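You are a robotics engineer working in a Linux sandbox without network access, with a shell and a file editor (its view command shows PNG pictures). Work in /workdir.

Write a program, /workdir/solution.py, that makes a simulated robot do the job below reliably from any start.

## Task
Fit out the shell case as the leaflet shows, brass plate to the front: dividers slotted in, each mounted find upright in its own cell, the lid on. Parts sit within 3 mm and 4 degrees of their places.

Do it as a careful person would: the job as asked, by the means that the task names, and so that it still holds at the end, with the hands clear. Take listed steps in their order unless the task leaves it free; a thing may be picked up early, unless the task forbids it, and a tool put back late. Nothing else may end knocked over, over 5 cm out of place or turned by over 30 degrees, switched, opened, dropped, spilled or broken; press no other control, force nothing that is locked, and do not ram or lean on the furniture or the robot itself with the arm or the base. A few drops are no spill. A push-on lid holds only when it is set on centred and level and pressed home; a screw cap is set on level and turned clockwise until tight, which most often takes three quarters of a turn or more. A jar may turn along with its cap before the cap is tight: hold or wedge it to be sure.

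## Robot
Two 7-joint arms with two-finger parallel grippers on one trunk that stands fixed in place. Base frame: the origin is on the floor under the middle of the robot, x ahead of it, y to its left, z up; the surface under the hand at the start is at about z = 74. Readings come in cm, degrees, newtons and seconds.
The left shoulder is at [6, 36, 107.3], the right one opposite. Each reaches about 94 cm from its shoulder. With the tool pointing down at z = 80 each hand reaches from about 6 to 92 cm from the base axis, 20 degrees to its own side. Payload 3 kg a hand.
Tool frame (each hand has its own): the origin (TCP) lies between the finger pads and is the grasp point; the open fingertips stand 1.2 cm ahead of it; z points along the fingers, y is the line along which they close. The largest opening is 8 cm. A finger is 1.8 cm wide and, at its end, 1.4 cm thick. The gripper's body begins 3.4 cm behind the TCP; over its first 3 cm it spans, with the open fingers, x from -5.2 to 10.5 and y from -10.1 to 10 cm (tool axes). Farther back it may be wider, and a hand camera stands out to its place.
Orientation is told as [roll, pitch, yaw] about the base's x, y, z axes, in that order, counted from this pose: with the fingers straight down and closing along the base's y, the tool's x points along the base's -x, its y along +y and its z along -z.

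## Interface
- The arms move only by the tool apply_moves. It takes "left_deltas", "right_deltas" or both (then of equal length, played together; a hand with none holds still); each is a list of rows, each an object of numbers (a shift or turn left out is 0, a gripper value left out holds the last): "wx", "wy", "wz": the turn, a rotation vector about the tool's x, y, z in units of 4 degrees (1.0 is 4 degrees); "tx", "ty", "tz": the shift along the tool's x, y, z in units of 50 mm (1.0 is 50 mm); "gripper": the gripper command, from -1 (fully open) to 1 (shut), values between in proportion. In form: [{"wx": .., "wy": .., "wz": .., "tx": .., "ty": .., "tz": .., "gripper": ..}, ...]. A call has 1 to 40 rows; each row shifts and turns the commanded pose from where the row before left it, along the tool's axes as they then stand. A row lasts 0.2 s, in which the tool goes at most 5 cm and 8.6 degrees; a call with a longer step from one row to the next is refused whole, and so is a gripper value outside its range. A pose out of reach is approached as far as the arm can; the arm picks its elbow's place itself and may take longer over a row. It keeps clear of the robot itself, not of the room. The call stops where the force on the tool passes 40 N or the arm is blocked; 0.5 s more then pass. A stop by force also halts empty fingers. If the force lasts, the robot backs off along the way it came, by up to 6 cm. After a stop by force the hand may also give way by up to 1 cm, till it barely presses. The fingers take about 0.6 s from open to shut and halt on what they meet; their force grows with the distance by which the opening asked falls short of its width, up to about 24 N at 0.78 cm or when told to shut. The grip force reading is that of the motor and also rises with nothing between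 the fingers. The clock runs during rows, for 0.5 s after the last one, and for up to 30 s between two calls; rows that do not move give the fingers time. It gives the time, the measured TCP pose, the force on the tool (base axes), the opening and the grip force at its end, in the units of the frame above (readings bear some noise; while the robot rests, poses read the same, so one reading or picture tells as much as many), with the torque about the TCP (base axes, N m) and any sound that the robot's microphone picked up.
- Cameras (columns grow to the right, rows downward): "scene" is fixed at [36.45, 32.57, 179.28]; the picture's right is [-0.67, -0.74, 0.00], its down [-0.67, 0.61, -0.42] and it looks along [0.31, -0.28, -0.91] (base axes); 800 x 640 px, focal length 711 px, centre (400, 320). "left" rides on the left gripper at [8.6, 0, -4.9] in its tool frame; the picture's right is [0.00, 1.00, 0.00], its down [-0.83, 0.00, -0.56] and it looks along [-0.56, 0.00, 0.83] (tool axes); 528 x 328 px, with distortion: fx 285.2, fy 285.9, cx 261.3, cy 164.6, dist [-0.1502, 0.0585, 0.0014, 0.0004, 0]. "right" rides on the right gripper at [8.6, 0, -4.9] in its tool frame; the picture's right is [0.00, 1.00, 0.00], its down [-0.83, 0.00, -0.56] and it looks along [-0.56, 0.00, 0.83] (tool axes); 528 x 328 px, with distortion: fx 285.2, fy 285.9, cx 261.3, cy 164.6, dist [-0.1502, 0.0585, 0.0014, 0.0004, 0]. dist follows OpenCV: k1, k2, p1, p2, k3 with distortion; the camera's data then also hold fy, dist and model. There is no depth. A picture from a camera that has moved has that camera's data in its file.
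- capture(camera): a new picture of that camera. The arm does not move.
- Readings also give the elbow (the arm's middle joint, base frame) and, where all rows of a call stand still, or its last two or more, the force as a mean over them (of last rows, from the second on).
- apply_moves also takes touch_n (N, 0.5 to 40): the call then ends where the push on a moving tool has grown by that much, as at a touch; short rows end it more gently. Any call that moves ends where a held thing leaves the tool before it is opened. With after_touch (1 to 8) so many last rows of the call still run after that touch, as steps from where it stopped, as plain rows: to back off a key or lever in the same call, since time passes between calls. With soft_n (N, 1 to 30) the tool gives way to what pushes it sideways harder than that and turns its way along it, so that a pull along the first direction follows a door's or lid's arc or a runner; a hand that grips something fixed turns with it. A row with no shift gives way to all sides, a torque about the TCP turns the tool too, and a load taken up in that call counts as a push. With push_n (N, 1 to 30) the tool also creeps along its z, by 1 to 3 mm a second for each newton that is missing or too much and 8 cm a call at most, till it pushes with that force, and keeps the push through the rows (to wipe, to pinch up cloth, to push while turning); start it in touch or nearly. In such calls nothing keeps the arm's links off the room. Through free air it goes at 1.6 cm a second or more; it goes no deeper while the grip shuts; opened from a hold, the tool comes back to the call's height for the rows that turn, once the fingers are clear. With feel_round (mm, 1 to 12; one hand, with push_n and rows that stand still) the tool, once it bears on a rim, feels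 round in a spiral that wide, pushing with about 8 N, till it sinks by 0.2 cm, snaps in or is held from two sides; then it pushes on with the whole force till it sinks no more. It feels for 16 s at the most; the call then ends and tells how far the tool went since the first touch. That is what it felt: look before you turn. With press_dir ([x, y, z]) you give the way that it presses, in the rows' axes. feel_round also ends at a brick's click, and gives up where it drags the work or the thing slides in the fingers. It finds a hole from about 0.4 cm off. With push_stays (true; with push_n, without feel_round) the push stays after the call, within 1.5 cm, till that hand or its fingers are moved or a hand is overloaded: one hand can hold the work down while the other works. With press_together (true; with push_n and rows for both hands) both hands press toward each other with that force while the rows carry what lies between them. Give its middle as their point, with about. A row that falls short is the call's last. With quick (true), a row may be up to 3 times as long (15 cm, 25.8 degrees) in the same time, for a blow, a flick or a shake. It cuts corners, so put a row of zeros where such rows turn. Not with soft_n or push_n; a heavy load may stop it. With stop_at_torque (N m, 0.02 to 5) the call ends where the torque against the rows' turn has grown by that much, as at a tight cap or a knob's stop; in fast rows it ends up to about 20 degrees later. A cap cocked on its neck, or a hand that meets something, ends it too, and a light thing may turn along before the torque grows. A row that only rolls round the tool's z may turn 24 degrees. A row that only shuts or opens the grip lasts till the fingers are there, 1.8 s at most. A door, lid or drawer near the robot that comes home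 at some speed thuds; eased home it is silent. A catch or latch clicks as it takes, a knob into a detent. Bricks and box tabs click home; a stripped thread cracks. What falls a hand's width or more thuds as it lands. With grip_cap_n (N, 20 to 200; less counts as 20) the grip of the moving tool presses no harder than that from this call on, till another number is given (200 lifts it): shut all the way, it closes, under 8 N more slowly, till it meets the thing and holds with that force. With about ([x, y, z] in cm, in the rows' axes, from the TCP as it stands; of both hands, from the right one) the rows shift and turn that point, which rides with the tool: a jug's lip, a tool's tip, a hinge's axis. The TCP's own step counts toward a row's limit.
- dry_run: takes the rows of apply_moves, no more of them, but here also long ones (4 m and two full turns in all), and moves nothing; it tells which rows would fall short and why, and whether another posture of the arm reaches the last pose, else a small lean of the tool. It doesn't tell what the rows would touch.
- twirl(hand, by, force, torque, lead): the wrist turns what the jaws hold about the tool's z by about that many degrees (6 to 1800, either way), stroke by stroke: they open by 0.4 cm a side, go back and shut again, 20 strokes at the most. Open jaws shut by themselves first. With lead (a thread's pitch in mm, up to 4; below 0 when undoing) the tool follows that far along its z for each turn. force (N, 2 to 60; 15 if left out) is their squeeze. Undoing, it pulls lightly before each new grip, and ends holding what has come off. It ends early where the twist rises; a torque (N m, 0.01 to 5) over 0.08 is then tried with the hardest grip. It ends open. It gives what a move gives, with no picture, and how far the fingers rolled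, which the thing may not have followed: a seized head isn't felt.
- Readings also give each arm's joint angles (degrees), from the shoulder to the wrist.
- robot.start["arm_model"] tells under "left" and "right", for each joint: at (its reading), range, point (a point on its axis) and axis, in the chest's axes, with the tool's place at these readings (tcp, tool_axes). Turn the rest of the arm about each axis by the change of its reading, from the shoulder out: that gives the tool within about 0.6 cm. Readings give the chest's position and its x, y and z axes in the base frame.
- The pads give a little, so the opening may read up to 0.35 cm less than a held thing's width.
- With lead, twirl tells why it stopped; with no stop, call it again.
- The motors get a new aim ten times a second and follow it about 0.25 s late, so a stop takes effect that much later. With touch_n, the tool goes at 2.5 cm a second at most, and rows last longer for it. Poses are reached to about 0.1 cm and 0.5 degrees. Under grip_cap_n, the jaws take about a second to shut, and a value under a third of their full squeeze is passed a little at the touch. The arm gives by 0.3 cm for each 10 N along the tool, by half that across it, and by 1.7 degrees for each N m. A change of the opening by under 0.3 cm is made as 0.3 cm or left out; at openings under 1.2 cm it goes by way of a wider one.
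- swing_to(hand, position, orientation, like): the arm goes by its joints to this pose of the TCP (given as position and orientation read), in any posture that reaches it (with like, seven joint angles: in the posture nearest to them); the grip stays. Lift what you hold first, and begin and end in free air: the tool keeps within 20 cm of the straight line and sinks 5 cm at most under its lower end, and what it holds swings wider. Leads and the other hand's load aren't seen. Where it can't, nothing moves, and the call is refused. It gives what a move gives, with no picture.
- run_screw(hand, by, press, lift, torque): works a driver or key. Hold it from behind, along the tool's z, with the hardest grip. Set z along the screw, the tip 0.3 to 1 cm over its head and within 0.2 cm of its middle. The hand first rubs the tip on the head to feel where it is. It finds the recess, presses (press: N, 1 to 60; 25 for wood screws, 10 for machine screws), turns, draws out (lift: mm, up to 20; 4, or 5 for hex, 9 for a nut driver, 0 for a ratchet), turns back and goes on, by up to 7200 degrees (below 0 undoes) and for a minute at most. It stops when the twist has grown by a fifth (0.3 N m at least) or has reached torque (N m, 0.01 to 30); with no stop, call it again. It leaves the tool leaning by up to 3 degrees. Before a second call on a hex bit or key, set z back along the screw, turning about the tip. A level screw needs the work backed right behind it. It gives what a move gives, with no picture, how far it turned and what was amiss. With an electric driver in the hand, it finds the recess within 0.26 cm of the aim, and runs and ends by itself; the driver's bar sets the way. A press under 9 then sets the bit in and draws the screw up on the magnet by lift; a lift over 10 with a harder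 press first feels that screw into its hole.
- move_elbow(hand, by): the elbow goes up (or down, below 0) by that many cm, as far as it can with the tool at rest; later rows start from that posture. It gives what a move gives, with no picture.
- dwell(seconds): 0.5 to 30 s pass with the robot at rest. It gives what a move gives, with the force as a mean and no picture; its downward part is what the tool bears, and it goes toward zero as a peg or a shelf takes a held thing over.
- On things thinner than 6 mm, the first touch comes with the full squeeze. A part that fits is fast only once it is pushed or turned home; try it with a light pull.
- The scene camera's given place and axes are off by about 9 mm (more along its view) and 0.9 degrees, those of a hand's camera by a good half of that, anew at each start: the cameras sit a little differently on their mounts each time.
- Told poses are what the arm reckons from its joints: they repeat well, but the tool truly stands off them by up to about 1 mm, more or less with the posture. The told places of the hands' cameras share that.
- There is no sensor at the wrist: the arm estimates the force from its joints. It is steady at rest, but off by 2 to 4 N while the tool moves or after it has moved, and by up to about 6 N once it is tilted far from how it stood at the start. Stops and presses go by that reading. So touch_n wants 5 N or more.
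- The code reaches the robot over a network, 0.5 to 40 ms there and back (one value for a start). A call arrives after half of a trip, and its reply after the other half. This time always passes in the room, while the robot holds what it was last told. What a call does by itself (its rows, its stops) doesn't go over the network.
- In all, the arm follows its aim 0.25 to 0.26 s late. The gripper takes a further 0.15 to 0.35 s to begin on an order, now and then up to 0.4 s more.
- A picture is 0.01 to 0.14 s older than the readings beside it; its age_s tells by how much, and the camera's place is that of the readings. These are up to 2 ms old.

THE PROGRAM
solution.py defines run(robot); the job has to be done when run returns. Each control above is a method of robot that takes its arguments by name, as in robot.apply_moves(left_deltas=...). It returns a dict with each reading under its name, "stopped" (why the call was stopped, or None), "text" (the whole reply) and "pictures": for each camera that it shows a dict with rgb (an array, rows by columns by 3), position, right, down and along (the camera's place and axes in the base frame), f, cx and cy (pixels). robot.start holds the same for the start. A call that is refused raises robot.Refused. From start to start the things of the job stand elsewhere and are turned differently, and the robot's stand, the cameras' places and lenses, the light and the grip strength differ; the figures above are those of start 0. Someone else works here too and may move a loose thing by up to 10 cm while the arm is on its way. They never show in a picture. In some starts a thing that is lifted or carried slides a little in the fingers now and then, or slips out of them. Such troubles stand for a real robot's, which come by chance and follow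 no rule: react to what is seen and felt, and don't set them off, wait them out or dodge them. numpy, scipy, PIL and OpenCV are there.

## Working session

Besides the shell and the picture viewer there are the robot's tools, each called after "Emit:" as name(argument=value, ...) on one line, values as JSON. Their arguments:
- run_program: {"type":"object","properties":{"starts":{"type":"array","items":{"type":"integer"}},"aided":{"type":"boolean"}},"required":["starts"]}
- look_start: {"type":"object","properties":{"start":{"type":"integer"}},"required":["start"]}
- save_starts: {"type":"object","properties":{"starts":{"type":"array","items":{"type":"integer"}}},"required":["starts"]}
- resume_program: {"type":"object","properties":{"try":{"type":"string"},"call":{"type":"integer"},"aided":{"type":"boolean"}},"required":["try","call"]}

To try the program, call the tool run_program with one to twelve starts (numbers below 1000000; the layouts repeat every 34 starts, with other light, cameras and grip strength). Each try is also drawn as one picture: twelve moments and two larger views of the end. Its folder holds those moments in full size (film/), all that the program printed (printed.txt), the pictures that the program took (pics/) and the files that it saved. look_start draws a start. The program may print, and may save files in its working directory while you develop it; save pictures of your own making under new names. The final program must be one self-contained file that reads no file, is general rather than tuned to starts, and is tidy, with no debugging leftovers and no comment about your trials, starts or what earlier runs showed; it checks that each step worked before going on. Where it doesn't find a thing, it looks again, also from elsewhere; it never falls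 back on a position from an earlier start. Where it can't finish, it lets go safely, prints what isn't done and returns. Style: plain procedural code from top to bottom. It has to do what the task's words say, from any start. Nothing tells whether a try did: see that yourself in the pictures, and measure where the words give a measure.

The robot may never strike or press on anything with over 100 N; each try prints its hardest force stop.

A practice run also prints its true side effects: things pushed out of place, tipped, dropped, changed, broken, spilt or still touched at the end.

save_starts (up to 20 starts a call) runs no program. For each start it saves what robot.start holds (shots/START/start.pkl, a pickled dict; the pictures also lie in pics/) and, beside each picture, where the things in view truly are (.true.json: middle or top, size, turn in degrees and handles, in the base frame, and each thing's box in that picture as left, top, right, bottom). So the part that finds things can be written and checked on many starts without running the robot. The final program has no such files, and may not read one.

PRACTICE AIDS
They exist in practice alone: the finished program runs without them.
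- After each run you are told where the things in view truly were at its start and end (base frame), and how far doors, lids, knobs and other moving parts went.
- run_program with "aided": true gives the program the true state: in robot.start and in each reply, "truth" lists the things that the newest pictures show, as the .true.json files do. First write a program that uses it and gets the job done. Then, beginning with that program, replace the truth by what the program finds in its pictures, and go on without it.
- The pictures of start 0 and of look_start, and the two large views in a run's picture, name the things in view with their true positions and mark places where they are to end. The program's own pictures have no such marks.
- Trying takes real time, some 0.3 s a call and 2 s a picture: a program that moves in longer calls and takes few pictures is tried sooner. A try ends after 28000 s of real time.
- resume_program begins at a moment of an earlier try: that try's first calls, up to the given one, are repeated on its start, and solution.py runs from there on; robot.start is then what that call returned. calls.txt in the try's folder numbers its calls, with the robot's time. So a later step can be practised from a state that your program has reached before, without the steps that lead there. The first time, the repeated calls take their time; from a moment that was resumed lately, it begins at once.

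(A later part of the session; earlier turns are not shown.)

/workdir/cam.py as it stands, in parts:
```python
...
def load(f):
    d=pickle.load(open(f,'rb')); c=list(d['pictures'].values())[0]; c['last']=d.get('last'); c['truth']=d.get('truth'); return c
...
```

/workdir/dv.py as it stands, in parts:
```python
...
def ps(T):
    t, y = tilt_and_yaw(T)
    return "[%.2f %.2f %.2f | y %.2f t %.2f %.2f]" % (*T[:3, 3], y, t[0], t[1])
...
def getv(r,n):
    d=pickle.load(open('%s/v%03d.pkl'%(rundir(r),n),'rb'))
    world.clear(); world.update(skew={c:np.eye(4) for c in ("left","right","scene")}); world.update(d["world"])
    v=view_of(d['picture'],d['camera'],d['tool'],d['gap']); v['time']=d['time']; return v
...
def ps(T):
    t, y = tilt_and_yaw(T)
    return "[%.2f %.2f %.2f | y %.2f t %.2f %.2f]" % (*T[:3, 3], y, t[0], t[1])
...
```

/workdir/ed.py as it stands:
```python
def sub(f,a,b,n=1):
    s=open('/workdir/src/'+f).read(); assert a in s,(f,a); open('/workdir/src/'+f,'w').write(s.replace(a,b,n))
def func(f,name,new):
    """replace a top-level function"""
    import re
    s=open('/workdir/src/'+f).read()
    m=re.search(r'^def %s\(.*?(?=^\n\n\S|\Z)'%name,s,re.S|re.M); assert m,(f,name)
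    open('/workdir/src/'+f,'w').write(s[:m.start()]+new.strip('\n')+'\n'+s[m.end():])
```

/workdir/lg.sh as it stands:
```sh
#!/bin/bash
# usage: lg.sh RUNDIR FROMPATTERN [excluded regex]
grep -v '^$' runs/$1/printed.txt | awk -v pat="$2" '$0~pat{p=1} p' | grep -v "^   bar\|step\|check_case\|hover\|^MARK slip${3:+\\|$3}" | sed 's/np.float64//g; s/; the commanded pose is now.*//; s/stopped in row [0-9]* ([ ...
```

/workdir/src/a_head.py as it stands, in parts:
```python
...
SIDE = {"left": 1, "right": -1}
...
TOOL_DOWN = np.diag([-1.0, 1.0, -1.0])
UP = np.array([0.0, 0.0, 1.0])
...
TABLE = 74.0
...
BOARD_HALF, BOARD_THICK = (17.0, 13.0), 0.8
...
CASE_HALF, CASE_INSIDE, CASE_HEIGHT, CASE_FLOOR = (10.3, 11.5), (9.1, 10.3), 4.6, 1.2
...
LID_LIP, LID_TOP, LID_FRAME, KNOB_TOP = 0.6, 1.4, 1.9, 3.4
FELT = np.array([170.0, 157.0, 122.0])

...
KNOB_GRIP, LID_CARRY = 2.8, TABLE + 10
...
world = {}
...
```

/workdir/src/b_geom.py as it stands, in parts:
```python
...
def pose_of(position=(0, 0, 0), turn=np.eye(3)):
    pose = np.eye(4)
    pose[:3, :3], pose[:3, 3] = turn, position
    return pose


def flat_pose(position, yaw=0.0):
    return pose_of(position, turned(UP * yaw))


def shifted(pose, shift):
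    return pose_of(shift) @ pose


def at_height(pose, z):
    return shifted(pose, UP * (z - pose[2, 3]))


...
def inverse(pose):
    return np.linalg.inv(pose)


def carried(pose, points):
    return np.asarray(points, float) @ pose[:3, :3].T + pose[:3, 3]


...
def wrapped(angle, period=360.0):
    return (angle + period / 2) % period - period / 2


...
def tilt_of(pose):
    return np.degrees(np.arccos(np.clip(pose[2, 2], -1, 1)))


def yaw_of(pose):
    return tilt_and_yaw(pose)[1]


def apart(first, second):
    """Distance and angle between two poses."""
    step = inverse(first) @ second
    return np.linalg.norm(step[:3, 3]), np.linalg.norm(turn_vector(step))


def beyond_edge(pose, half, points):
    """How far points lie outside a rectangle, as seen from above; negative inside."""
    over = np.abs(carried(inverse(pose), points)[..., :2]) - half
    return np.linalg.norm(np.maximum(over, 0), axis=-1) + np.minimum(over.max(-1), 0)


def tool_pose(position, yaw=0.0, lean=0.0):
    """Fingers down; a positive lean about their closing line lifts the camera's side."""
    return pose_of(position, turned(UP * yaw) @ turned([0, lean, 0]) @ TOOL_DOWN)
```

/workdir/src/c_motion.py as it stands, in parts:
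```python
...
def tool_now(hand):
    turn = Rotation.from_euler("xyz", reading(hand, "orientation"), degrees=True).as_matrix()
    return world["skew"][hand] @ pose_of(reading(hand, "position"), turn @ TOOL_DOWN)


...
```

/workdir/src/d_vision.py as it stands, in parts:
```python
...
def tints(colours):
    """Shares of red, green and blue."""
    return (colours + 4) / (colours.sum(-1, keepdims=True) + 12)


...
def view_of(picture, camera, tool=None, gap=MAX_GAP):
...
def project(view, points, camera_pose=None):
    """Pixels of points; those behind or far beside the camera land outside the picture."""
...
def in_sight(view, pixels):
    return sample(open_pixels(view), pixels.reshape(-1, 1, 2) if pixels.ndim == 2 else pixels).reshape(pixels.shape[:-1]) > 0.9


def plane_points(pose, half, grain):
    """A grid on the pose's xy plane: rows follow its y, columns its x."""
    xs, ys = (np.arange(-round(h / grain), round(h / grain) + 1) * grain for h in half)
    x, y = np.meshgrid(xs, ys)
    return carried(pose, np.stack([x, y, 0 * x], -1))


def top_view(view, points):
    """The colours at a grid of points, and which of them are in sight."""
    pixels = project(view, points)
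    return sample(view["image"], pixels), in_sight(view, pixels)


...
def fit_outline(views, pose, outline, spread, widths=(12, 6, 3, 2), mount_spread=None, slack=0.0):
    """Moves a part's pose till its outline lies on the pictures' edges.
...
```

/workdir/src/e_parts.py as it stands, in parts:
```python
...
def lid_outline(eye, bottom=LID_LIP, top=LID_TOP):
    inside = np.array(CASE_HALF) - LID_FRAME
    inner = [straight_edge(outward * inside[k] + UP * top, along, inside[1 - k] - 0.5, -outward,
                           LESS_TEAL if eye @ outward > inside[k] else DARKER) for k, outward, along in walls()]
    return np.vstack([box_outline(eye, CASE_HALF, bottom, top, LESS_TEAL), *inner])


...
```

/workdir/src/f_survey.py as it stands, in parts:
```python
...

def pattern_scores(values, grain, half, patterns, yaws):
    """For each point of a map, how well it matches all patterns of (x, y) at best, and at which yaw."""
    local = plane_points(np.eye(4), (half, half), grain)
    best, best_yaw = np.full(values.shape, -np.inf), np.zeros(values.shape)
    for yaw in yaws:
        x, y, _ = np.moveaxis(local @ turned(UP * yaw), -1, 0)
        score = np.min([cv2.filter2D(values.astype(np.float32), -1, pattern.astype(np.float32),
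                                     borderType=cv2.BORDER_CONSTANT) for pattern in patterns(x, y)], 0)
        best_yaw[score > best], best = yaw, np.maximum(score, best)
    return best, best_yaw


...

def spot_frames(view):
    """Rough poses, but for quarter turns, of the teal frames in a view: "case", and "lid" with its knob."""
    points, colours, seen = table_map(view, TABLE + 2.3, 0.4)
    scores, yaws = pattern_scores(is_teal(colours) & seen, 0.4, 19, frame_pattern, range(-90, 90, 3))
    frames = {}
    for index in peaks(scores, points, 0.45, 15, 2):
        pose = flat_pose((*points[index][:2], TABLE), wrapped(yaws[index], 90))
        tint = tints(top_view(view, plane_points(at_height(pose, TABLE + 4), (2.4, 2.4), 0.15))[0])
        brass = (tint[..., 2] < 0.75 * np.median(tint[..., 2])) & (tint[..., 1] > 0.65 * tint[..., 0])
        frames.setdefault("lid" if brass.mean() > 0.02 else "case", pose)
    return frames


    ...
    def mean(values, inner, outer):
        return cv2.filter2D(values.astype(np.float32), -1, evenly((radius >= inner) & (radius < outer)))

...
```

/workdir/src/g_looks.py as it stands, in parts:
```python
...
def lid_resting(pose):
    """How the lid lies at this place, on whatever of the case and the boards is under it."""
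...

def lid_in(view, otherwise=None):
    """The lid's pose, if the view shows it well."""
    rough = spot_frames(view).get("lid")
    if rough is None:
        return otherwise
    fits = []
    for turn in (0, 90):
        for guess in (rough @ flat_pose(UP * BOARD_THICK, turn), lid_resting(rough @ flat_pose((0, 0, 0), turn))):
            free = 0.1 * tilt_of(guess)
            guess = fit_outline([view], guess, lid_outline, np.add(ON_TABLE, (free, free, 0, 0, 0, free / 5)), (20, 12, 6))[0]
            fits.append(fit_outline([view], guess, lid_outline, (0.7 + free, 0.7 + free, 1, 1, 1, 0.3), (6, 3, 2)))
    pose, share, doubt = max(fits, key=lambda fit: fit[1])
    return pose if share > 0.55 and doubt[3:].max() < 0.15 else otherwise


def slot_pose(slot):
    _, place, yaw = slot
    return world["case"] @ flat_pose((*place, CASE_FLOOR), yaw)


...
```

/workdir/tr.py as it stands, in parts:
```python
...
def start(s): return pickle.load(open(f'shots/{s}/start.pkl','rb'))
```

View /workdir/v/a.png

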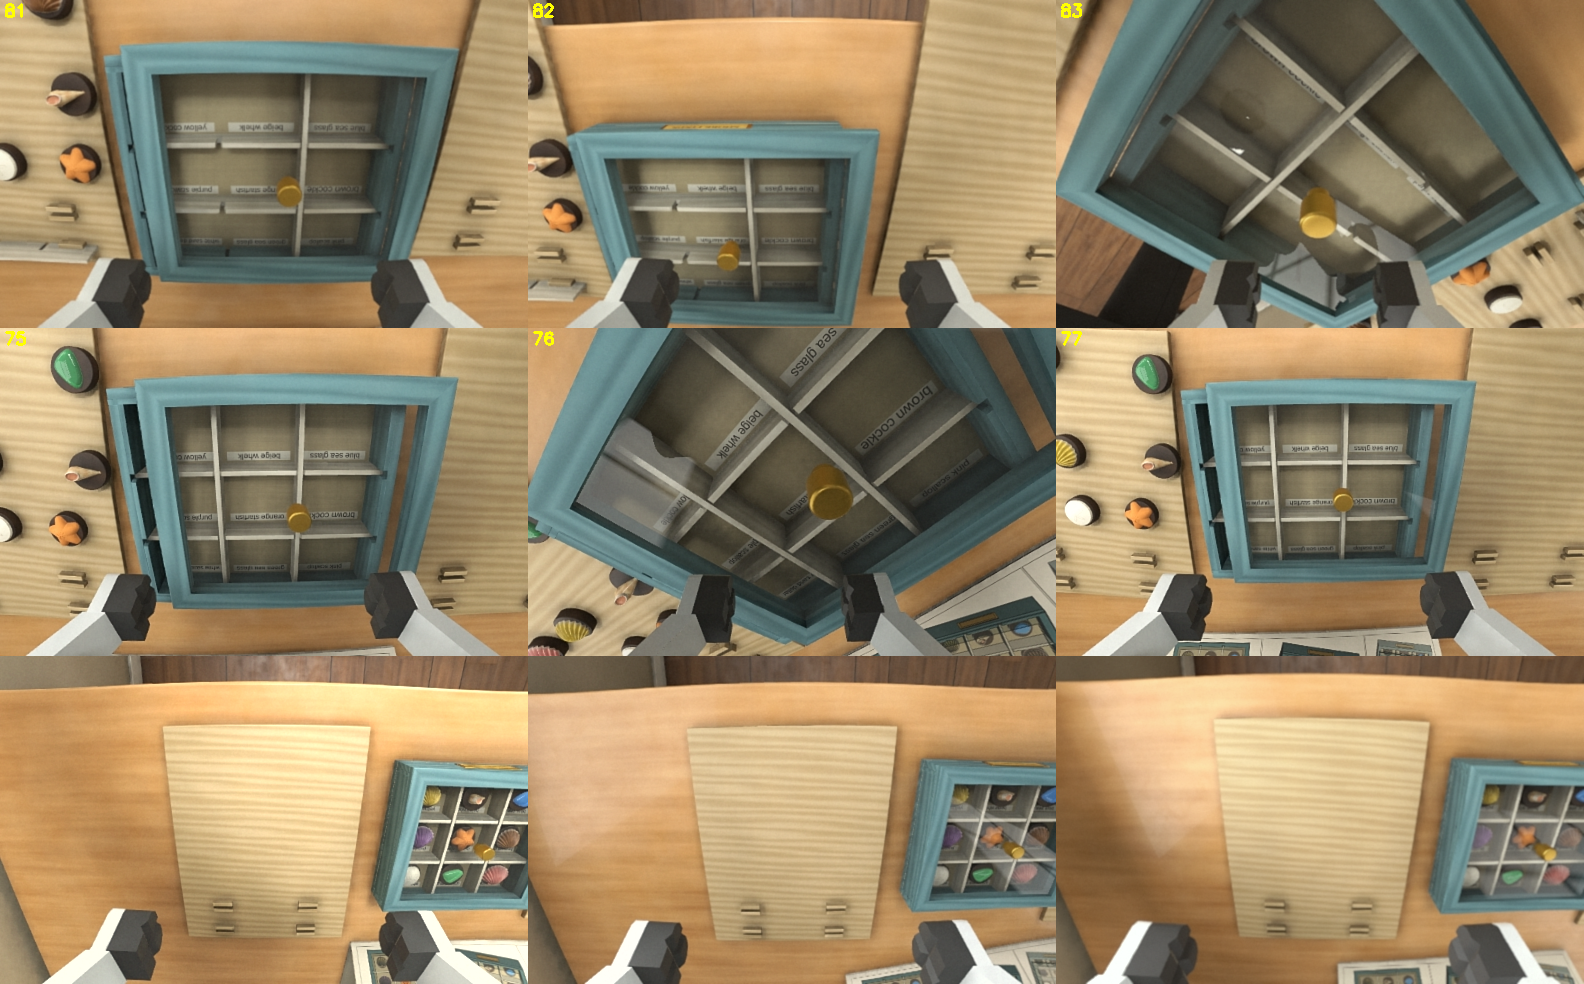

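```bash
cd /workdir && cp -r src src_bak_044 && cat > t31.py <<'E'
from dv import *
rows=[];st=[]
for r in sorted(glob.glob('runs/042_*')+glob.glob('runs/044_*')):
    for f in sorted(glob.glob(r+'/v*.pkl')):
        n=int(f[-7:-4]); v=getv(r,n)
        if v['camera']=='scene' or world['holding'] or len(world['boards'])<2: continue
        T=[t for t in world['truth'] or [] if 'lid' in t['name']]
        if not T: continue
        c=np.array(T[0]['centre'])+(0,0,1.3)
        u=project(v,c[None])
        if in_sight(v,u)[0] and 80<u[0,0]<450 and 50<u[0,1]<260 and np.linalg.norm(c-v['pose'][:3,3])>19:
            col=top_view(v,plane_points(flat_pose(c),(0.3,0.3),0.1))[0].reshape(-1,3)
            rows.append((r,n,*np.median(tints(col),0)))
print(len(rows)); a=np.array([x[2:] for x in rows])
print(np.percentile(a,(0,5,50,95,100),axis=0), np.percentile(a[:,1]/a[:,0],(0,5,50,95,100)))
pickle.dump([x[:2] for x in rows],open('lidviews.pkl','wb'))
E
time python3 t31.py
```

```text
151
[[0.43 0.37 0.15]
 [0.46 0.37 0.15]
 [0.47 0.37 0.16]
 [0.48 0.38 0.17]
 [0.48 0.38 0.2 ]] [0.77 0.77 0.8  0.81 0.88]
real	0m4.369s
user	0m3.553s
sys	0m0.650s
```

```bash
cd /workdir && python3 - <<'E'
from ed import *
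sub('a_head.py','FELT = np.array([170.0, 157.0, 122.0])','FELT, BRASS = np.array([170.0, 157.0, 122.0]), (0.47, 0.37, 0.16)')
sub('f_survey.py','''def pattern_scores(''','''def brassiness(colours):
    return np.exp(-((tints(colours) - BRASS) ** 2).sum(-1) / 0.035 ** 2)


def pattern_scores(''')
sub('f_survey.py','''        tint = tints(top_view(view, plane_points(at_height(pose, TABLE + 4), (2.4, 2.4), 0.15))[0])
        brass = (tint[..., 2] < 0.75 * np.median(tint[..., 2])) & (tint[..., 1] > 0.65 * tint[..., 0])
        frames.setdefault("lid" if brass.mean() > 0.02 else "case", pose)
    return frames
''','''        frames.setdefault("lid" if spot_knob(view, at_height(pose, TABLE + BOARD_THICK), 4)[1] > 0.4 else "case", pose)
    return frames
''')
sub('f_survey.py','''def spot_frames(view):''','''def spot_knob(view, lid, within):
    """The lid's pose moved level to where the view shows its knob, and how much like brass that looks."""
    knob = flat_pose(carried(lid, UP * (KNOB_TOP - 0.7)))
    points = plane_points(knob, (within + 2, within + 2), 0.15)
    colours, seen = top_view(view, points)
    scores = ndimage.gaussian_filter(brassiness(colours) * seen, 0.4 / 0.15)
    scores[beyond_edge(knob, (within, within), points) > 0] = -1
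    return shifted(lid, points.reshape(-1, 3)[scores.argmax()] - knob[:3, 3]), scores.max()


def spot_frames(view):''')
func('g_looks.py','lid_in','''
def lid_in(view, otherwise=None):
    """The lid's pose, if the view shows it well."""
    rough = spot_frames(view).get("lid")
    if rough is None:
        return otherwise
    fits = []
    for turn in (0, 90):
        on_board = spot_knob(view, rough @ flat_pose(UP * BOARD_THICK, turn), 4)[0]
        propped = on_board
        for _ in range(3):
            propped = spot_knob(view, lid_resting(flat_pose(propped[:3, 3], yaw_of(on_board))), 4)[0]
        for guess in (on_board, propped):
            free = 0.1 * tilt_of(guess)
            guess = fit_outline([view], guess, lid_outline, (free, free, 3, 0.3, 0.3, free / 5), (20, 12, 6))[0]
            fits.append(fit_outline([view], guess, lid_outline, (0.7 + free, 0.7 + free, 1, 0.3, 0.3, 0.3), (6, 3, 2)))
    pose, share, doubt = max(fits, key=lambda fit: fit[1] - apart(spot_knob(view, fit[0], 3)[0], fit[0])[0] / 3)
    return pose if share > 0.55 and doubt[3:].max() < 0.15 else otherwise
''')
E
cat > t32.py <<'E'
import sys
from dv import *
from multiprocessing import Pool
def one(a):
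    r,n=a; v=getv(r,n)
    T=[t for t in world['truth'] if 'lid' in t['name']][0]
    p=lid_in(v)
    if p is None: return (r,n,T,None)
    return (r,n,T,p)
res=Pool(8).map(one,pickle.load(open('lidviews.pkl','rb')))
none=bad=0;E=[]
for r,n,T,p in res:
    if p is None: none+=1; print('none',r[5:],n,T['centre'],T['tilt']); continue
    e=carried(p,UP*1.7)-T['centre']; ey=wrapped(yaw_of(p)-T['yaw']-90,180); E.append([*e,ey,tilt_of(p)-T['tilt']])
    if np.abs(e).max()>0.4 or abs(ey)>2 or abs(tilt_of(p)-T['tilt'])>1.5: bad+=1; print('bad',r[5:],n,T['centre'],T['tilt'],e,round(ey,1),round(tilt_of(p),1))
print(len(res),'none',none,'bad',bad,np.percentile(np.abs(E),(50,90),axis=0))
E
nproc; time OMP_NUM_THREADS=1 python3 t32.py; mv src src_new; mv src_bak_044 src; OMP_NUM_THREADS=1 python3 t32.py | tail -1; mv src src_bak_044; mv src_new src
```

```text
2
none 044_start40 98 [66.3, 27.2, 78.0] 9
none 044_start42 90 [68.8, 11.7, 80.3] 0
none 044_start45 43 [65.0, 25.2, 76.5] 0
none 044_start47 30 [65.0, 31.5, 76.5] 0
none 044_start49 27 [64.8, 44.5, 76.5] 0
151 none 5 bad 0 [[0.05 0.04 0.02 0.2  0.18]
 [0.12 0.09 0.07 0.5  0.42]]
 [0.12 0.11 0.1  0.5  0.48]]
real	0m29.496s
user	0m57.305s
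sys	0m0.808s
```

```bash
cd /workdir && mv src src_new; mv src_bak_044 src; OMP_NUM_THREADS=1 python3 t32.py ; mv src src_bak_044; mv src_new src; cat > t33.py <<'E'
from dv import *
for r,n in (('runs/044_start40',98),('runs/044_start42',90),('runs/044_start45',43),('runs/044_start47',30),('runs/044_start49',27)):
    v=getv(r,n); f=spot_frames(v); print(r,n,{k:(ps(p),round(spot_knob(v,at_height(p,74.8),4)[1],2)) for k,p in f.items()})
E
python3 t33.py
```

```text
bad 044_start41 75 [69.3, 7.6, 80.3] 0 [ 0.11 -2.51 -0.38] 0.3 1.9
none 044_start41 77 [69.3, 7.6, 80.3] 0
none 044_start42 87 [68.8, 11.7, 80.3] 0
bad 044_start42 88 [68.8, 11.7, 80.3] 0 [ 1.31  1.21 -0.17] -89.7 1.4
none 044_start42 90 [68.8, 11.7, 80.3] 0
none 044_start45 43 [65.0, 25.2, 76.5] 0
none 044_start45 89 [69.5, -0.4, 80.0] 2
none 044_start46 81 [74.2, 6.5, 80.3] 0
bad 044_start46 82 [74.2, 6.5, 80.3] 0 [1.   0.99 0.78] -89.7 0.5
bad 044_start46 84 [74.2, 6.5, 80.3] 0 [0.04 1.43 0.38] -0.0 2.3
bad 044_start46 86 [74.2, 6.5, 80.3] 0 [0.01 1.48 0.35] -0.1 2.1
bad 044_start46 88 [74.2, 6.5, 80.3] 0 [0.03 1.52 0.31] -0.2 2.0
none 044_start47 30 [65.0, 31.5, 76.5] 0
none 044_start49 27 [64.8, 44.5, 76.5] 0
none 044_start49 97 [69.7, 14.1, 80.3] 0
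151 none 9 bad 6 [[0.05 0.04 0.02 0.27 0.18]
 [0.12 0.11 0.1  0.5  0.48]]
runs/044_start40 98 {'lid': ('[66.80 26.40 74.00 | y 0.00 t 0.00 0.00]', np.float64(0.72)), 'case': ('[70.80 4.80 74.00 | y 0.00 t 0.00 0.00]', np.float64(0.0))}
runs/044_start42 90 {'case': ('[70.00 4.40 74.00 | y 0.00 t 0.00 0.00]', np.float64(0.0))}
runs/044_start45 43 {'case': ('[65.20 -1.20 74.00 | y 3.00 t 0.00 0.00]', np.float64(0.0))}
runs/044_start47 30 {'case': ('[65.60 4.00 74.00 | y 0.00 t 0.00 0.00]', np.float64(0.0))}
runs/044_start49 27 {'case': ('[65.60 14.40 74.00 | y 0.00 t 0.00 0.00]', np.float64(0.0))}
```

```bash
cd /workdir && cat > t33.py <<'E'
from dv import *
v=getv('runs/044_start40',98)
rough = spot_frames(v).get("lid"); view=v
for turn in (0, 90):
        on_board = spot_knob(view, rough @ flat_pose(UP * BOARD_THICK, turn), 4)[0]
        propped = on_board
        for _ in range(3):
            propped = spot_knob(view, lid_resting(flat_pose(propped[:3, 3], yaw_of(on_board))), 4)[0]
        for guess in (on_board, propped):
            free = 0.1 * tilt_of(guess); g0=guess
            guess = fit_outline([view], guess, lid_outline, (free, free, 3, 0.3, 0.3, free / 5), (20, 12, 6))[0]
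            f=fit_outline([view], guess, lid_outline, (0.7 + free, 0.7 + free, 1, 0.3, 0.3, 0.3), (6, 3, 2))
            print(ps(g0),ps(f[0]),f[1],f[2],apart(spot_knob(view, f[0], 3)[0], f[0])[0])
E
python3 t33.py
```

```text
[67.10 27.90 74.80 | y 0.00 t 0.00 0.00] [66.26 26.86 74.84 | y -1.78 t -0.26 -0.61] 0.38227146814404434 [0.65 0.27 0.1  0.01 0.02 0.09] 1.3829316685939335
[67.10 27.90 74.80 | y 0.00 t 0.00 0.00] [66.26 26.86 74.84 | y -1.78 t -0.26 -0.61] 0.38227146814404434 [0.65 0.27 0.1  0.01 0.02 0.09] 1.3829316685939335
[67.10 27.90 74.80 | y 90.00 t 0.00 0.00] [67.49 28.24 74.62 | y 88.20 t -0.73 -0.68] 0.34285714285714286 [0.3  0.54 0.11 0.09 0.01 0.07] 0.4242640687119151
[67.10 27.90 74.80 | y 90.00 t 0.00 0.00] [67.49 28.24 74.62 | y 88.20 t -0.73 -0.68] 0.34285714285714286 [0.3  0.54 0.11 0.09 0.01 0.07] 0.4242640687119151
```

```bash
cd /workdir && python3 - <<'E'
from ed import *
func('g_looks.py','lid_in','''
def lid_in(view, otherwise=None):
    """The lid's pose, if the view shows it well."""
    rough = spot_frames(view).get("lid")
    if rough is None:
        return otherwise
    fits = []
    for turn, height in product((0, 90), (BOARD_THICK, CASE_HEIGHT / 2, CASE_HEIGHT)):
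        guess = spot_knob(view, rough @ flat_pose(UP * height, turn), 4)[0]
        if height > BOARD_THICK:
            guess = spot_knob(view, lid_resting(guess), 4)[0]
        free = 0.1 * tilt_of(guess)
        guess = fit_outline([view], guess, lid_outline, (free, free, 3, 0.3, 0.3, free / 5), (20, 12, 6))[0]
        fits.append(fit_outline([view], guess, lid_outline, (0.7 + free, 0.7 + free, 1, 0.3, 0.3, 0.3), (6, 3, 2)))
    pose, share, doubt = max(fits, key=lambda fit: fit[1] - apart(spot_knob(view, fit[0], 3)[0], fit[0])[0] / 3)
    return pose if share > 0.55 and doubt[3:].max() < 0.15 else otherwise
''')
E
time OMP_NUM_THREADS=1 python3 t32.py
cat > t34.py <<'E'
# held-lid views
from dv import *
import re
out=[]
for r in sorted(glob.glob('runs/042_*')+glob.glob('runs/044_*')):
    L=[l for l in open(r+'/printed.txt') if l.strip()]
    for i,l in enumerate(L[:-1]):
        if l.startswith('   held') and 'glazed' in L[i+1]: out.append((r,int(l.split()[1])))
pickle.dump(out,open('heldviews.pkl','wb'))
for r,n in out:
    v=getv(r,n); T=[t for t in world['truth'] if 'lid' in t['name']][0]
    tool=v['tool']; ty=yaw_of(tool@pose_of((0,0,0),TOOL_DOWN))
    yaw=min((48,-48,132,-132),key=lambda y:abs(wrapped(ty-y-yaw_of(world['case']),180))+abs(y)/100)
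    hold=tool_pose(UP*KNOB_GRIP,yaw)
    fits=[fit_outline([v], tool @ inverse(shifted(hold, UP * slid)), lid_outline,(1, 1, 2, 0.3, 0.3, 0.3), (24, 12, 6, 3, 2)) for slid in (0, -0.5, -1, 0.5, 1, 1.5)]
    def err(p): return carried(p,UP*1.7)-T['centre']
    old=max(fits,key=lambda f:f[1]); new=max(fits,key=lambda f:f[1]-3*f[2][3:].max())
    if np.abs(err(old[0])).max()>0.2 or np.abs(err(new[0])).max()>0.2 or new[2][3:].max()>0.2: print(r[5:],n,'old',err(old[0]),round(old[1],2),'new',err(new[0]),round(new[1],2),new[2][3:],T['tilt'],'first',err(fits[0][0]),round(fits[0][1],2))
print(len(out))
E
python3 t34.py
```

```text
none 044_start42 90 [68.8, 11.7, 80.3] 0
none 044_start45 43 [65.0, 25.2, 76.5] 0
bad 044_start45 45 [65.0, 25.2, 76.5] 0 [-0.14 -0.4   0.56] 0.6 1.4
none 044_start47 30 [65.0, 31.5, 76.5] 0
none 044_start49 27 [64.8, 44.5, 76.5] 0
151 none 4 bad 1 [[0.05 0.04 0.02 0.22 0.18]
 [0.12 0.09 0.07 0.5  0.44]]
042_start10 109 old [0.44 0.01 0.99] 0.97 new [0.35 0.18 0.46] 0.92 [0.01 0.04 0.02] 1 first [0.35 0.18 0.46] 0.92
042_start10 113 old [0.26 0.07 0.49] 1.0 new [-0.08 -0.06 -0.25] 0.89 [0.02 0.06 0.02] 2 first [-0.08 -0.06 -0.25] 0.89
042_start11 110 old [ 0.17 -0.05  0.1 ] 1.0 new [ 0.82 -0.18 -1.05] 0.52 [0.02 0.04 0.02] 0 first [ 0.17 -0.05  0.1 ] 1.0
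042_start11 111 old [ 0.14 -0.08  0.03] 1.0 new [ 0.06 -0.48 -0.03] 0.94 [0.05 0.05 0.02] 0 first [ 0.14 -0.08  0.03] 1.0
042_start12 115 old [ 0.11 -0.1   0.03] 1.0 new [ 0.06 -0.49 -0.03] 0.95 [0.02 0.03 0.01] 0 first [ 0.11 -0.1   0.03] 1.0
042_start13 127 old [ 0.08 -0.05  0.01] 0.97 new [ 0.01 -0.41 -0.06] 0.94 [0.03 0.04 0.01] 0 first [ 0.08 -0.05  0.01] 0.97
042_start13 128 old [ 0.04 -0.07  0.01] 1.0 new [-0.01 -0.44 -0.05] 1.0 [0.03 0.03 0.01] 0 first [ 0.04 -0.07  0.01] 1.0
042_start7 105 old [-0.06 -0.12 -0.1 ] 0.9 new [ 0.09 -0.2  -1.89] 0.52 [0.02 0.03 0.02] 0 first [-0.04 -0.06 -0.09] 0.85
042_start7 106 old [0.03 0.03 0.04] 1.0 new [ 0.03 -0.03 -1.49] 0.68 [0.03 0.17 0.04] 0 first [0.03 0.03 0.04] 1.0
042_start9 105 old [ 0.03 -0.01  0.04] 1.0 new [ 0.61 -0.46 -1.24] 0.54 [0.02 0.04 0.02] 0 first [ 0.03 -0.01  0.04] 1.0
042_start9 106 old [0.09 0.   0.08] 1.0 new [0.09 0.   0.08] 1.0 [0.06 0.23 0.04] 0 first [0.09 0.   0.08] 1.0
044_start40 100 old [0.37 0.09 0.68] 0.96 new [ 0.14 -0.02  0.11] 0.9 [0.02 0.03 0.02] 0 first [ 0.14 -0.02  0.11] 0.9
044_start40 102 old [0.12 0.05 0.38] 0.81 new [-0.04  0.61 -0.12] 0.76 [0.02 0.03 0.01] 2 first [0.12 0.05 0.38] 0.81
044_start40 104 old [0.25 0.08 0.53] 0.93 new [-0.16  1.1  -0.23] 0.71 [0.03 0.02 0.02] 2 first [ 0.09  0.14 -0.03] 0.84
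044_start40 105 old [ 0.05  0.45 -0.06] 0.87 new [ 0.05  0.45 -0.06] 0.87 [0.02 0.03 0.01] 2 first [ 0.03  0.52 -0.08] 0.84
044_start41 80 old [-0.   -0.42  0.01] 0.97 new [-0.   -0.42  0.01] 0.97 [0.01 0.02 0.01] 1 first [ 0.06 -0.06  0.08] 0.96
044_start41 82 old [ 0.04 -0.34 -0.  ] 0.98 new [ 0.04 -0.34 -0.  ] 0.98 [0.01 0.02 0.01] 1 first [0.1  0.01 0.07] 0.97
044_start41 83 old [ 0.12 -0.01  0.11] 1.0 new [ 0.06 -0.36  0.04] 1.0 [0.01 0.02 0.01] 1 first [ 0.12 -0.01  0.11] 1.0
044_start41 84 old [ 0.04 -0.55 -0.08] 0.91 new [ 0.04 -0.55 -0.08] 0.91 [0.01 0.02 0.01] 1 first [ 0.04 -0.55 -0.08] 0.91
044_start41 85 old [-0.02 -0.53 -0.03] 0.97 new [-0.02 -0.53 -0.03] 0.97 [0.01 0.01 0.01] 1 first [-0.02 -0.53 -0.03] 0.97
044_start41 88 old [ 0.11 -0.    0.04] 0.96 new [ 0.05 -0.36 -0.03] 0.95 [0.01 0.01 0.01] 1 first [ 0.11 -0.    0.04] 0.96
044_start44 65 old [0.11 0.02 0.71] 0.66 new [-0.47  0.12 -1.22] 0.59 [0.01 0.03 0.01] 8 first [-0.22 -0.1  -0.09] 0.49
044_start44 71 old [0.22 0.12 1.11] 0.67 new [-0.43  0.77 -0.55] 0.38 [0.02 0.04 0.04] 8 first [-0.15 -0.15  0.24] 0.42
044_start44 73 old [0.32 0.18 1.4 ] 0.61 new [-0.16  0.16 -0.22] 0.39 [0.02 0.06 0.05] 9 first [-0.11 -0.07  0.4 ] 0.45
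044_start44 74 old [0.32 0.2  1.4 ] 0.61 new [-0.14  0.14 -0.19] 0.38 [0.02 0.07 0.05] 9 first [-0.11 -0.08  0.4 ] 0.45
044_start45 94 old [ 0.03  0.04 -0.  ] 1.0 new [ 0.01 -0.02 -0.02] 1.0 [0.09 0.26 0.04] 0 first [ 0.03  0.04 -0.  ] 1.0
044_start45 95 old [-0.07  0.05  0.  ] 1.0 new [-0.07  0.05  0.  ] 1.0 [0.09 0.26 0.04] 0 first [-0.07  0.05  0.  ] 1.0
044_start48 121 old [0.05 0.11 0.05] 1.0 new [0.04 0.15 0.04] 1.0 [0.03 0.21 0.04] 0 first [0.05 0.11 0.05] 1.0
044_start48 122 old [0.03 0.05 0.12] 1.0 new [ 0.04 -0.01 -1.39] 0.64 [0.01 0.02 0.01] 0 first [0.03 0.05 0.12] 1.0
044_start49 87 old [ 0.25  0.01 -0.21] 0.79 new [ 0.66  0.84 -1.24] 0.45 [0.04 0.03 0.03] 0 first [0.08 0.06 0.04] 0.0
044_start49 88 old [ 0.6   0.04 -0.39] 1.0 new [-0.09  0.33 -1.65] 0.63 [0.03 0.02 0.01] 1 first [0.1  0.12 0.01] 0.0
044_start49 91 old [ 0.4   0.76 -1.44] 0.36 new [ 0.4   0.76 -1.44] 0.36 [0.04 0.03 0.02] 0 first [ 0.28 -0.14 -0.37] 0.3
044_start49 92 old [ 0.17  0.15 -2.26] 0.57 new [ 0.17  0.15 -2.26] 0.57 [0.02 0.03 0.01] 1 first [ 0.11 -0.   -0.05] 0.0
044_start49 95 old [ 0.46  0.68 -1.79] 0.34 new [ 0.46  0.68 -1.79] 0.34 [0.03 0.03 0.04] 1 first [ 0.11  0.03 -0.09] 0.0
044_start49 96 old [ 0.39 -0.02 -0.35] 0.77 new [ 0.52  0.85 -1.22] 0.37 [0.05 0.04 0.02] 2 first [ 0.17  0.07 -0.15] 0.0
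044_start49 100 old [ 0.35  0.03 -0.18] 0.69 new [ 0.65  0.29 -0.82] 0.53 [0.04 0.05 0.02] 1 first [0.18 0.07 0.  ] 0.0
044_start49 101 old [ 0.16  0.08 -1.53] 0.67 new [ 0.16  0.08 -1.53] 0.67 [0.02 0.03 0.01] 1 first [ 0.21  0.15 -0.02] 0.0
60
real	0m36.547s
user	1m11.076s
sys	0m0.715s
```

```bash
cd /workdir && ls shots | wc -l && cat > t35.py <<'E'
from dv import *
import os
res=[];L={l:[] for l in (0,10,18,25)}
for s in sorted(os.listdir('shots'),key=lambda s:int(s)):
    st=pickle.load(open(f'shots/{s}/start.pkl','rb'))
    world.update(reply=st,skew={c:np.eye(4) for c in ("left","right","scene")},mount={c:np.zeros(6) for c in SIDE},gains={c:np.ones(3,np.float32) for c in SIDE})
    for h in SIDE:
        v=view_of(st['pictures'][h],h,tool_now(h),0.4); T=v['tool']
        cam=inverse(T)@v['pose']
        xs=np.arange(5,10,0.02); r=[]
        for z in (2.2,2.8):
            u=project(v,carried(T,np.c_[xs,0*xs,0*xs+z])); r.append(xs[u[:,1]>8].max())
        res.append([*cam[:3,3],np.degrees(np.arctan2(-cam[0,2],cam[2,2])),v['focal'][0],*r])
        v['gap']=1.7; v.pop('open',None)
        for lean in L:
            c=[]
            for yaw in (48,-48):
                lid=T@inverse(tool_pose(UP*(3.0 if lean else 2.8),yaw,lean))
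                e=lid_outline(carried(inverse(lid),v['pose'][:3,3])); ok=in_sight(v,project(v,carried(lid,e[:,:3])))
                c.append(min((ok&(np.abs(e[:,3+k])>0.5)).sum() for k in (0,1)))
            L[lean].append(min(c))
print(np.percentile(res,(0,5,25,50,75,95,100),axis=0))
for l in L: print(l,np.percentile(L[l],(0,5,25,50,100)))
E
python3 t35.py; grep -h -B1 -A0 "^   held.*" runs/044_start4[0-9]/printed.txt | grep -A1 "on wall" | grep held | awk '{print}' | cut -c1-120 | sort -k12 -n | head -20
```

```text
40
[[  8.26  -0.09  -5.01  34.09 285.2    7.74   7.7 ]
 [  8.52  -0.07  -5.    34.11 285.2    7.96   7.92]
 [  8.55  -0.01  -4.98  34.16 285.2    8.     7.94]
 [  8.61   0.01  -4.96  34.2  285.2    8.06   8.02]
 [  8.65   0.04  -4.94  34.23 285.2    8.1    8.06]
 [  8.67   0.07  -4.91  34.28 285.2    8.12   8.08]
 [  8.69   0.09  -4.47  34.3  285.2    8.14   8.1 ]]
0 [ 5. 14. 15. 15. 17.]
10 [ 8. 15. 15. 16. 17.]
18 [12. 19. 20. 21. 23.]
25 [23. 29. 29. 29. 31.]
   held 54 [0.00 0.00 0.00 | y -0.00 t 0.00 0.00] 0.0 [0.   0.   0.5  0.15 0.5  0.  ]
   held 50 [0.18 0.00 0.00 | y 0.08 t 0.00 0.00] 0.35 [0.   0.   0.19 0.03 0.5  0.  ]
   held 46 [0.35 -0.01 0.00 | y -0.09 t 0.00 0.00] 0.4 [0.   0.   0.16 0.02 0.5  0.  ]
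   held 38 [0.06 0.00 0.00 | y 0.10 t 0.00 0.00] 0.42 [0.   0.   0.18 0.03 0.5  0.  ]
   held 42 [0.54 -0.00 0.00 | y -0.00 t 0.00 0.00] 0.42 [0.   0.   0.15 0.02 0.5  0.  ]
   held 53 [-0.01 -0.00 0.00 | y 0.12 t 0.00 0.00] 0.43 [0.   0.   0.17 0.02 0.5  0.  ]
   held 45 [0.06 -0.00 0.00 | y -0.08 t 0.00 0.00] 0.49 [0.   0.   0.14 0.02 0.5  0.  ]
   held 49 [-0.03 0.00 0.00 | y -0.02 t 0.00 0.00] 0.49 [0.   0.   0.14 0.02 0.5  0.  ]
   held 31 [0.03 -0.00 0.00 | y -0.10 t 0.00 0.00] 0.5 [0.   0.   0.14 0.02 0.5  0.  ]
   held 103 [-0.01 -0.04 0.00 | y -0.97 t 0.00 0.00] 0.51 [0.   0.   0.13 0.02 0.01 0.  ]
   held 33 [-0.14 0.05 0.00 | y 0.07 t 0.00 0.00] 0.58 [0.   0.   0.16 0.02 0.01 0.  ]
   held 46 [0.08 0.09 0.00 | y 0.10 t 0.00 0.00] 0.59 [0.   0.   0.19 0.03 0.01 0.  ]
   held 31 [-0.03 -0.08 0.00 | y -0.04 t 0.00 0.00] 0.6 [0.   0.   0.15 0.02 0.01 0.  ]
   held 62 [-0.03 0.05 0.00 | y -0.04 t 0.00 0.00] 0.6 [0.   0.   0.15 0.02 0.01 0.  ]
   held 43 [-0.05 0.02 0.00 | y -0.04 t 0.00 0.00] 0.61 [0.   0.   0.16 0.02 0.01 0.  ]
   held 77 [0.04 -0.06 0.00 | y -0.00 t 0.00 0.00] 0.61 [0.   0.   0.16 0.02 0.01 0.  ]
   held 88 [0.05 -0.12 0.00 | y -0.02 t 0.00 0.00] 0.61 [0.   0.   0.15 0.02 0.01 0.  ]
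   held 32 [0.06 0.05 0.00 | y -0.01 t 0.00 0.00] 0.65 [0.   0.   0.15 0.02 0.01 0.  ]
   held 83 [-0.01 -0.02 0.00 | y 0.01 t 0.00 0.00] 0.69 [0.   0.   0.2  0.03 0.01 0.  ]
   held 65 [-0.04 0.05 0.00 | y -0.09 t 0.00 0.00] 0.73 [0.   0.   0.19 0.03 0.01 0.  ]
```

```bash
cd /workdir && cat > t36.py <<'E'
from dv import *
import os,re
res=[];L={l:[] for l in (0,10,18,25)};seen=set()
for r in sorted(glob.glob('runs/0[34]*')):
    if not os.path.exists(r+'/m_looked.pkl'): continue
    s=r.split('_')[-1]
    if s in seen: continue
    seen.add(s)
    hs={}
    for f in sorted(glob.glob(r+'/v*.pkl'))[13:30]:
        v=getv(r,int(f[-7:-4]))
        if v['camera']!='scene' and np.any(world['mount'][v['camera']]): hs[v['camera']]=v
    for h,v in hs.items():
        T=v['tool']; cam=inverse(T)@v['pose']
        xs=np.arange(5,10,0.02); q=[]
        for z in (2.2,2.8):
            u=project(v,carried(T,np.c_[xs,0*xs,0*xs+z])); q.append(xs[u[:,1]>8].max())
        res.append([*cam[:3,3],np.degrees(np.arctan2(-cam[0,2],cam[2,2])),v['focal'][0],*q])
        v['gap']=1.7; v.pop('open',None)
        for lean in L:
            c=[]
            for yaw in (48,-48):
                lid=T@inverse(tool_pose(UP*(3.0 if lean else 2.8),yaw,lean))
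                e=lid_outline(carried(inverse(lid),v['pose'][:3,3])); ok=in_sight(v,project(v,carried(lid,e[:,:3])))
                c.append(min((ok&(np.abs(e[:,3+k])>0.5)).sum() for k in (0,1)))
            L[lean].append(min(c))
print(len(res)); print(np.percentile(res,(0,5,25,50,75,95,100),axis=0))
for l in L: print(l,np.percentile(L[l],(0,5,25,50,100)))
E
python3 t36.py; W=150 ./lg.sh 044_start49 "MARK slotted" | sed -n 3,14p
```

```text
68
[[  7.53  -0.54  -5.95  33.36 285.2    7.06   7.  ]
 [  7.87  -0.4   -5.74  33.81 285.2    7.37   7.33]
 [  8.24  -0.2   -5.31  34.11 285.2    7.71   7.66]
 [  8.56  -0.03  -4.86  34.35 285.2    7.96   7.91]
 [  8.88   0.16  -4.54  34.55 285.2    8.3    8.26]
 [  9.31   0.49  -4.    34.82 285.2    8.7    8.66]
 [  9.57   0.61  -3.67  34.87 285.2    9.     8.96]]
0 [ 0.    2.    7.75 12.5  41.  ]
10 [ 0.    2.35  9.   15.   40.  ]
18 [ 5.    8.35 11.75 20.   43.  ]
25 [10.   16.   21.75 29.   50.  ]
case slid [70.38 14.72 74.00 | y -0.33 t 0.00 0.00] {'case': (3.7349133226918667), 'left': (1.9530902455983181), 'right': (5.567355923907442)}
lid at [-5.59 29.78 -3.18 | y 1.23 t 0.01 -0.23]
      T glazed case lid [64.9, 44.5, 76.5] 1.0 0
   gripped left t=853 [65.10 44.59 77.55 | y 49.09 t -0.05 -0.36] [1.2, -1.9, 0.7] gap 1.75 23.1  
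EVENT injected left [67.37 31.47 84.01 | y 48.39 t 0.09 -0.35] gap 0.0
EVENT slip 5 view 84 [67.37 31.47 84.01] glazed case lid [66.5, 36.4, 78.4] y1 t11; short divider [70.3, 18.2, 76.5] y-90 t0
lid at [-3.96 21.38 -1.28 | y 0.85 t -11.02 -0.33]
      T glazed case lid [66.5, 36.4, 78.4] 1.0 11
   gripped left t=877 [66.63 36.73 79.46 | y 48.12 t -11.03 0.02] [-0.5, -1.4, 2.9] gap 1.75 22.9  
   held 87 [0.19 -0.06 -0.25 | y 0.81 t -0.54 -0.77] 0.79 [0.73 0.63 1.76 0.26 0.28 0.09]
      T glazed case lid [70.3, 14.7, 82.9] 0.0 0
   held 88 [0.34 -0.04 -0.14 | y -0.12 t -0.01 -0.20] 1.0 [0.56 0.61 0.47 0.05 0.27 0.05]
```

```bash
cd /workdir && for s in 40 45 46; do echo == $s; grep -v '^$' runs/044_start$s/printed.txt | grep -v "^   bar\|step\|check_case\|hover\|^MARK slip" | grep -B6 -A2 "^EVENT call.*force" | grep -v "^   score\|^   slot" | sed 's/np.float64//g; s/; the commanded pose is now.*//; s/stopped in row [0-9]* ([a-z]* hand): the force on the tool/STOP/; s/F \[/[/' | cut -c1-165 | head -42; done
```

```text
== 40
FALLEN 51 [77.41 -23.50 75.72 | y -0.25 t -0.38 -113.58]
      T short divider [77.4, -23.5, 75.5] 0.0 115
      T short divider [83.9, -23.6, 76.1] 0.0 0
   ways [0.21, 0.15, 0.11] tilt 114
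   at fallen 0.10 right t=504 [77.17 -27.25 76.63 | y 90.01 t 0.00 -12.00] [-3.0, -1.4, 2.8] gap 3.56 0.4  
EVENT call 312 t=505 right [77.27 -27.25 76.72 | y 89.89 t 0.08 -12.20] gap 0.58 STOP passed its limit at 40 N (the readings are from after the stop)
   missed right t=505 [77.27 -27.25 76.72 | y 89.89 t 0.08 -12.20] [0.5, 0.2, 0.2] gap 0.58 3.4 STOP passed  
== 45
FALLEN 55 [74.40 -20.82 75.64 | y -62.01 t 109.66 57.93]
      T short divider [74.4, -20.9, 75.7] -63.0 125
      T short divider [84.4, -28.5, 76.1] 0.0 0
   ways [0.23, 0.22, 0.21, 0.07] tilt 124
   at fallen 0.22 right t=569 [70.13 -23.35 76.67 | y 28.01 t 10.51 5.59] [-0.4, 0.6, -1.5] gap 3.56 0.1 STOP changed 
EVENT call 350 t=570 right [70.47 -23.50 77.79 | y 27.87 t 10.58 5.02] gap 1.2 STOP passed its limit at 84 N (the readings are from after the stop)
   missed right t=570 [70.47 -23.50 77.79 | y 27.87 t 10.58 5.02] [1.1, 0.9, 0.8] gap 1.2 0.1 STOP passed  
== 46
FALLEN 54 [76.42 -19.27 75.49 | y -1.65 t -1.88 -69.30]
      T short divider [76.4, -19.2, 75.5] -2.0 65
      T short divider [83.5, -23.5, 76.1] 0.0 0
   ways [0.28, 0.25, 0.22, 0.19] tilt 69
   at fallen 0.33 right t=580 [76.51 -26.48 76.62 | y 88.68 t 0.27 11.90] [1.4, -0.7, 0.0] gap 3.59 0.1 STOP changed 
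EVENT call 343 t=581 right [76.65 -26.38 77.04 | y 88.78 t 0.25 11.90] gap 1.4 STOP passed its limit at 40 N (the readings are from after the stop)
   missed right t=581 [76.65 -26.38 77.04 | y 88.78 t 0.25 11.90] [-0.2, -0.3, -1.9] gap 1.4 0.1 STOP passed  
```

```bash
cd /workdir && for r in runs/043_* runs/044_*; do grep -v '^$' $r/printed.txt | awk -v r=${r#runs/} '/^   ways/{w=$NF; n=($2=="[]")?"none":"ways"; if(n=="none") printf "%s:noway ", w; next} /^   (gripped|missed)/{ if(w!="" && n=="ways"){printf "%s:%s ", w, $1; w=""} } END{print r}'; done
```

```text
043_start15
043_start17
043_start18
043_start19
043_start20
043_start21
043_start22
043_start23
1:gripped 2:gripped 114:missed 94:gripped 113:noway 96:noway 105:noway 104:noway 100:gripped 044_start40
10:gripped 1:gripped 2:gripped 1:gripped 044_start41
18:gripped 2:gripped 91:gripped 69:gripped 76:gripped 044_start42
2:gripped 6:gripped 11:gripped 8:gripped 2:gripped 117:missed 93:gripped 044_start43
5:gripped 7:gripped 044_start44
1:gripped 9:gripped 124:missed 113:missed 84:gripped 87:gripped 044_start45
13:gripped 88:gripped 69:missed 91:gripped 044_start46
10:gripped 1:gripped 64:noway 73:noway 91:gripped 90:gripped 044_start47
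1:gripped 110:noway 118:noway 114:noway 118:noway 96:noway 85:noway 96:gripped 96:gripped 1:gripped 1:gripped 044_start48
9:gripped 3:gripped 88:gripped 88:gripped 044_start49
```

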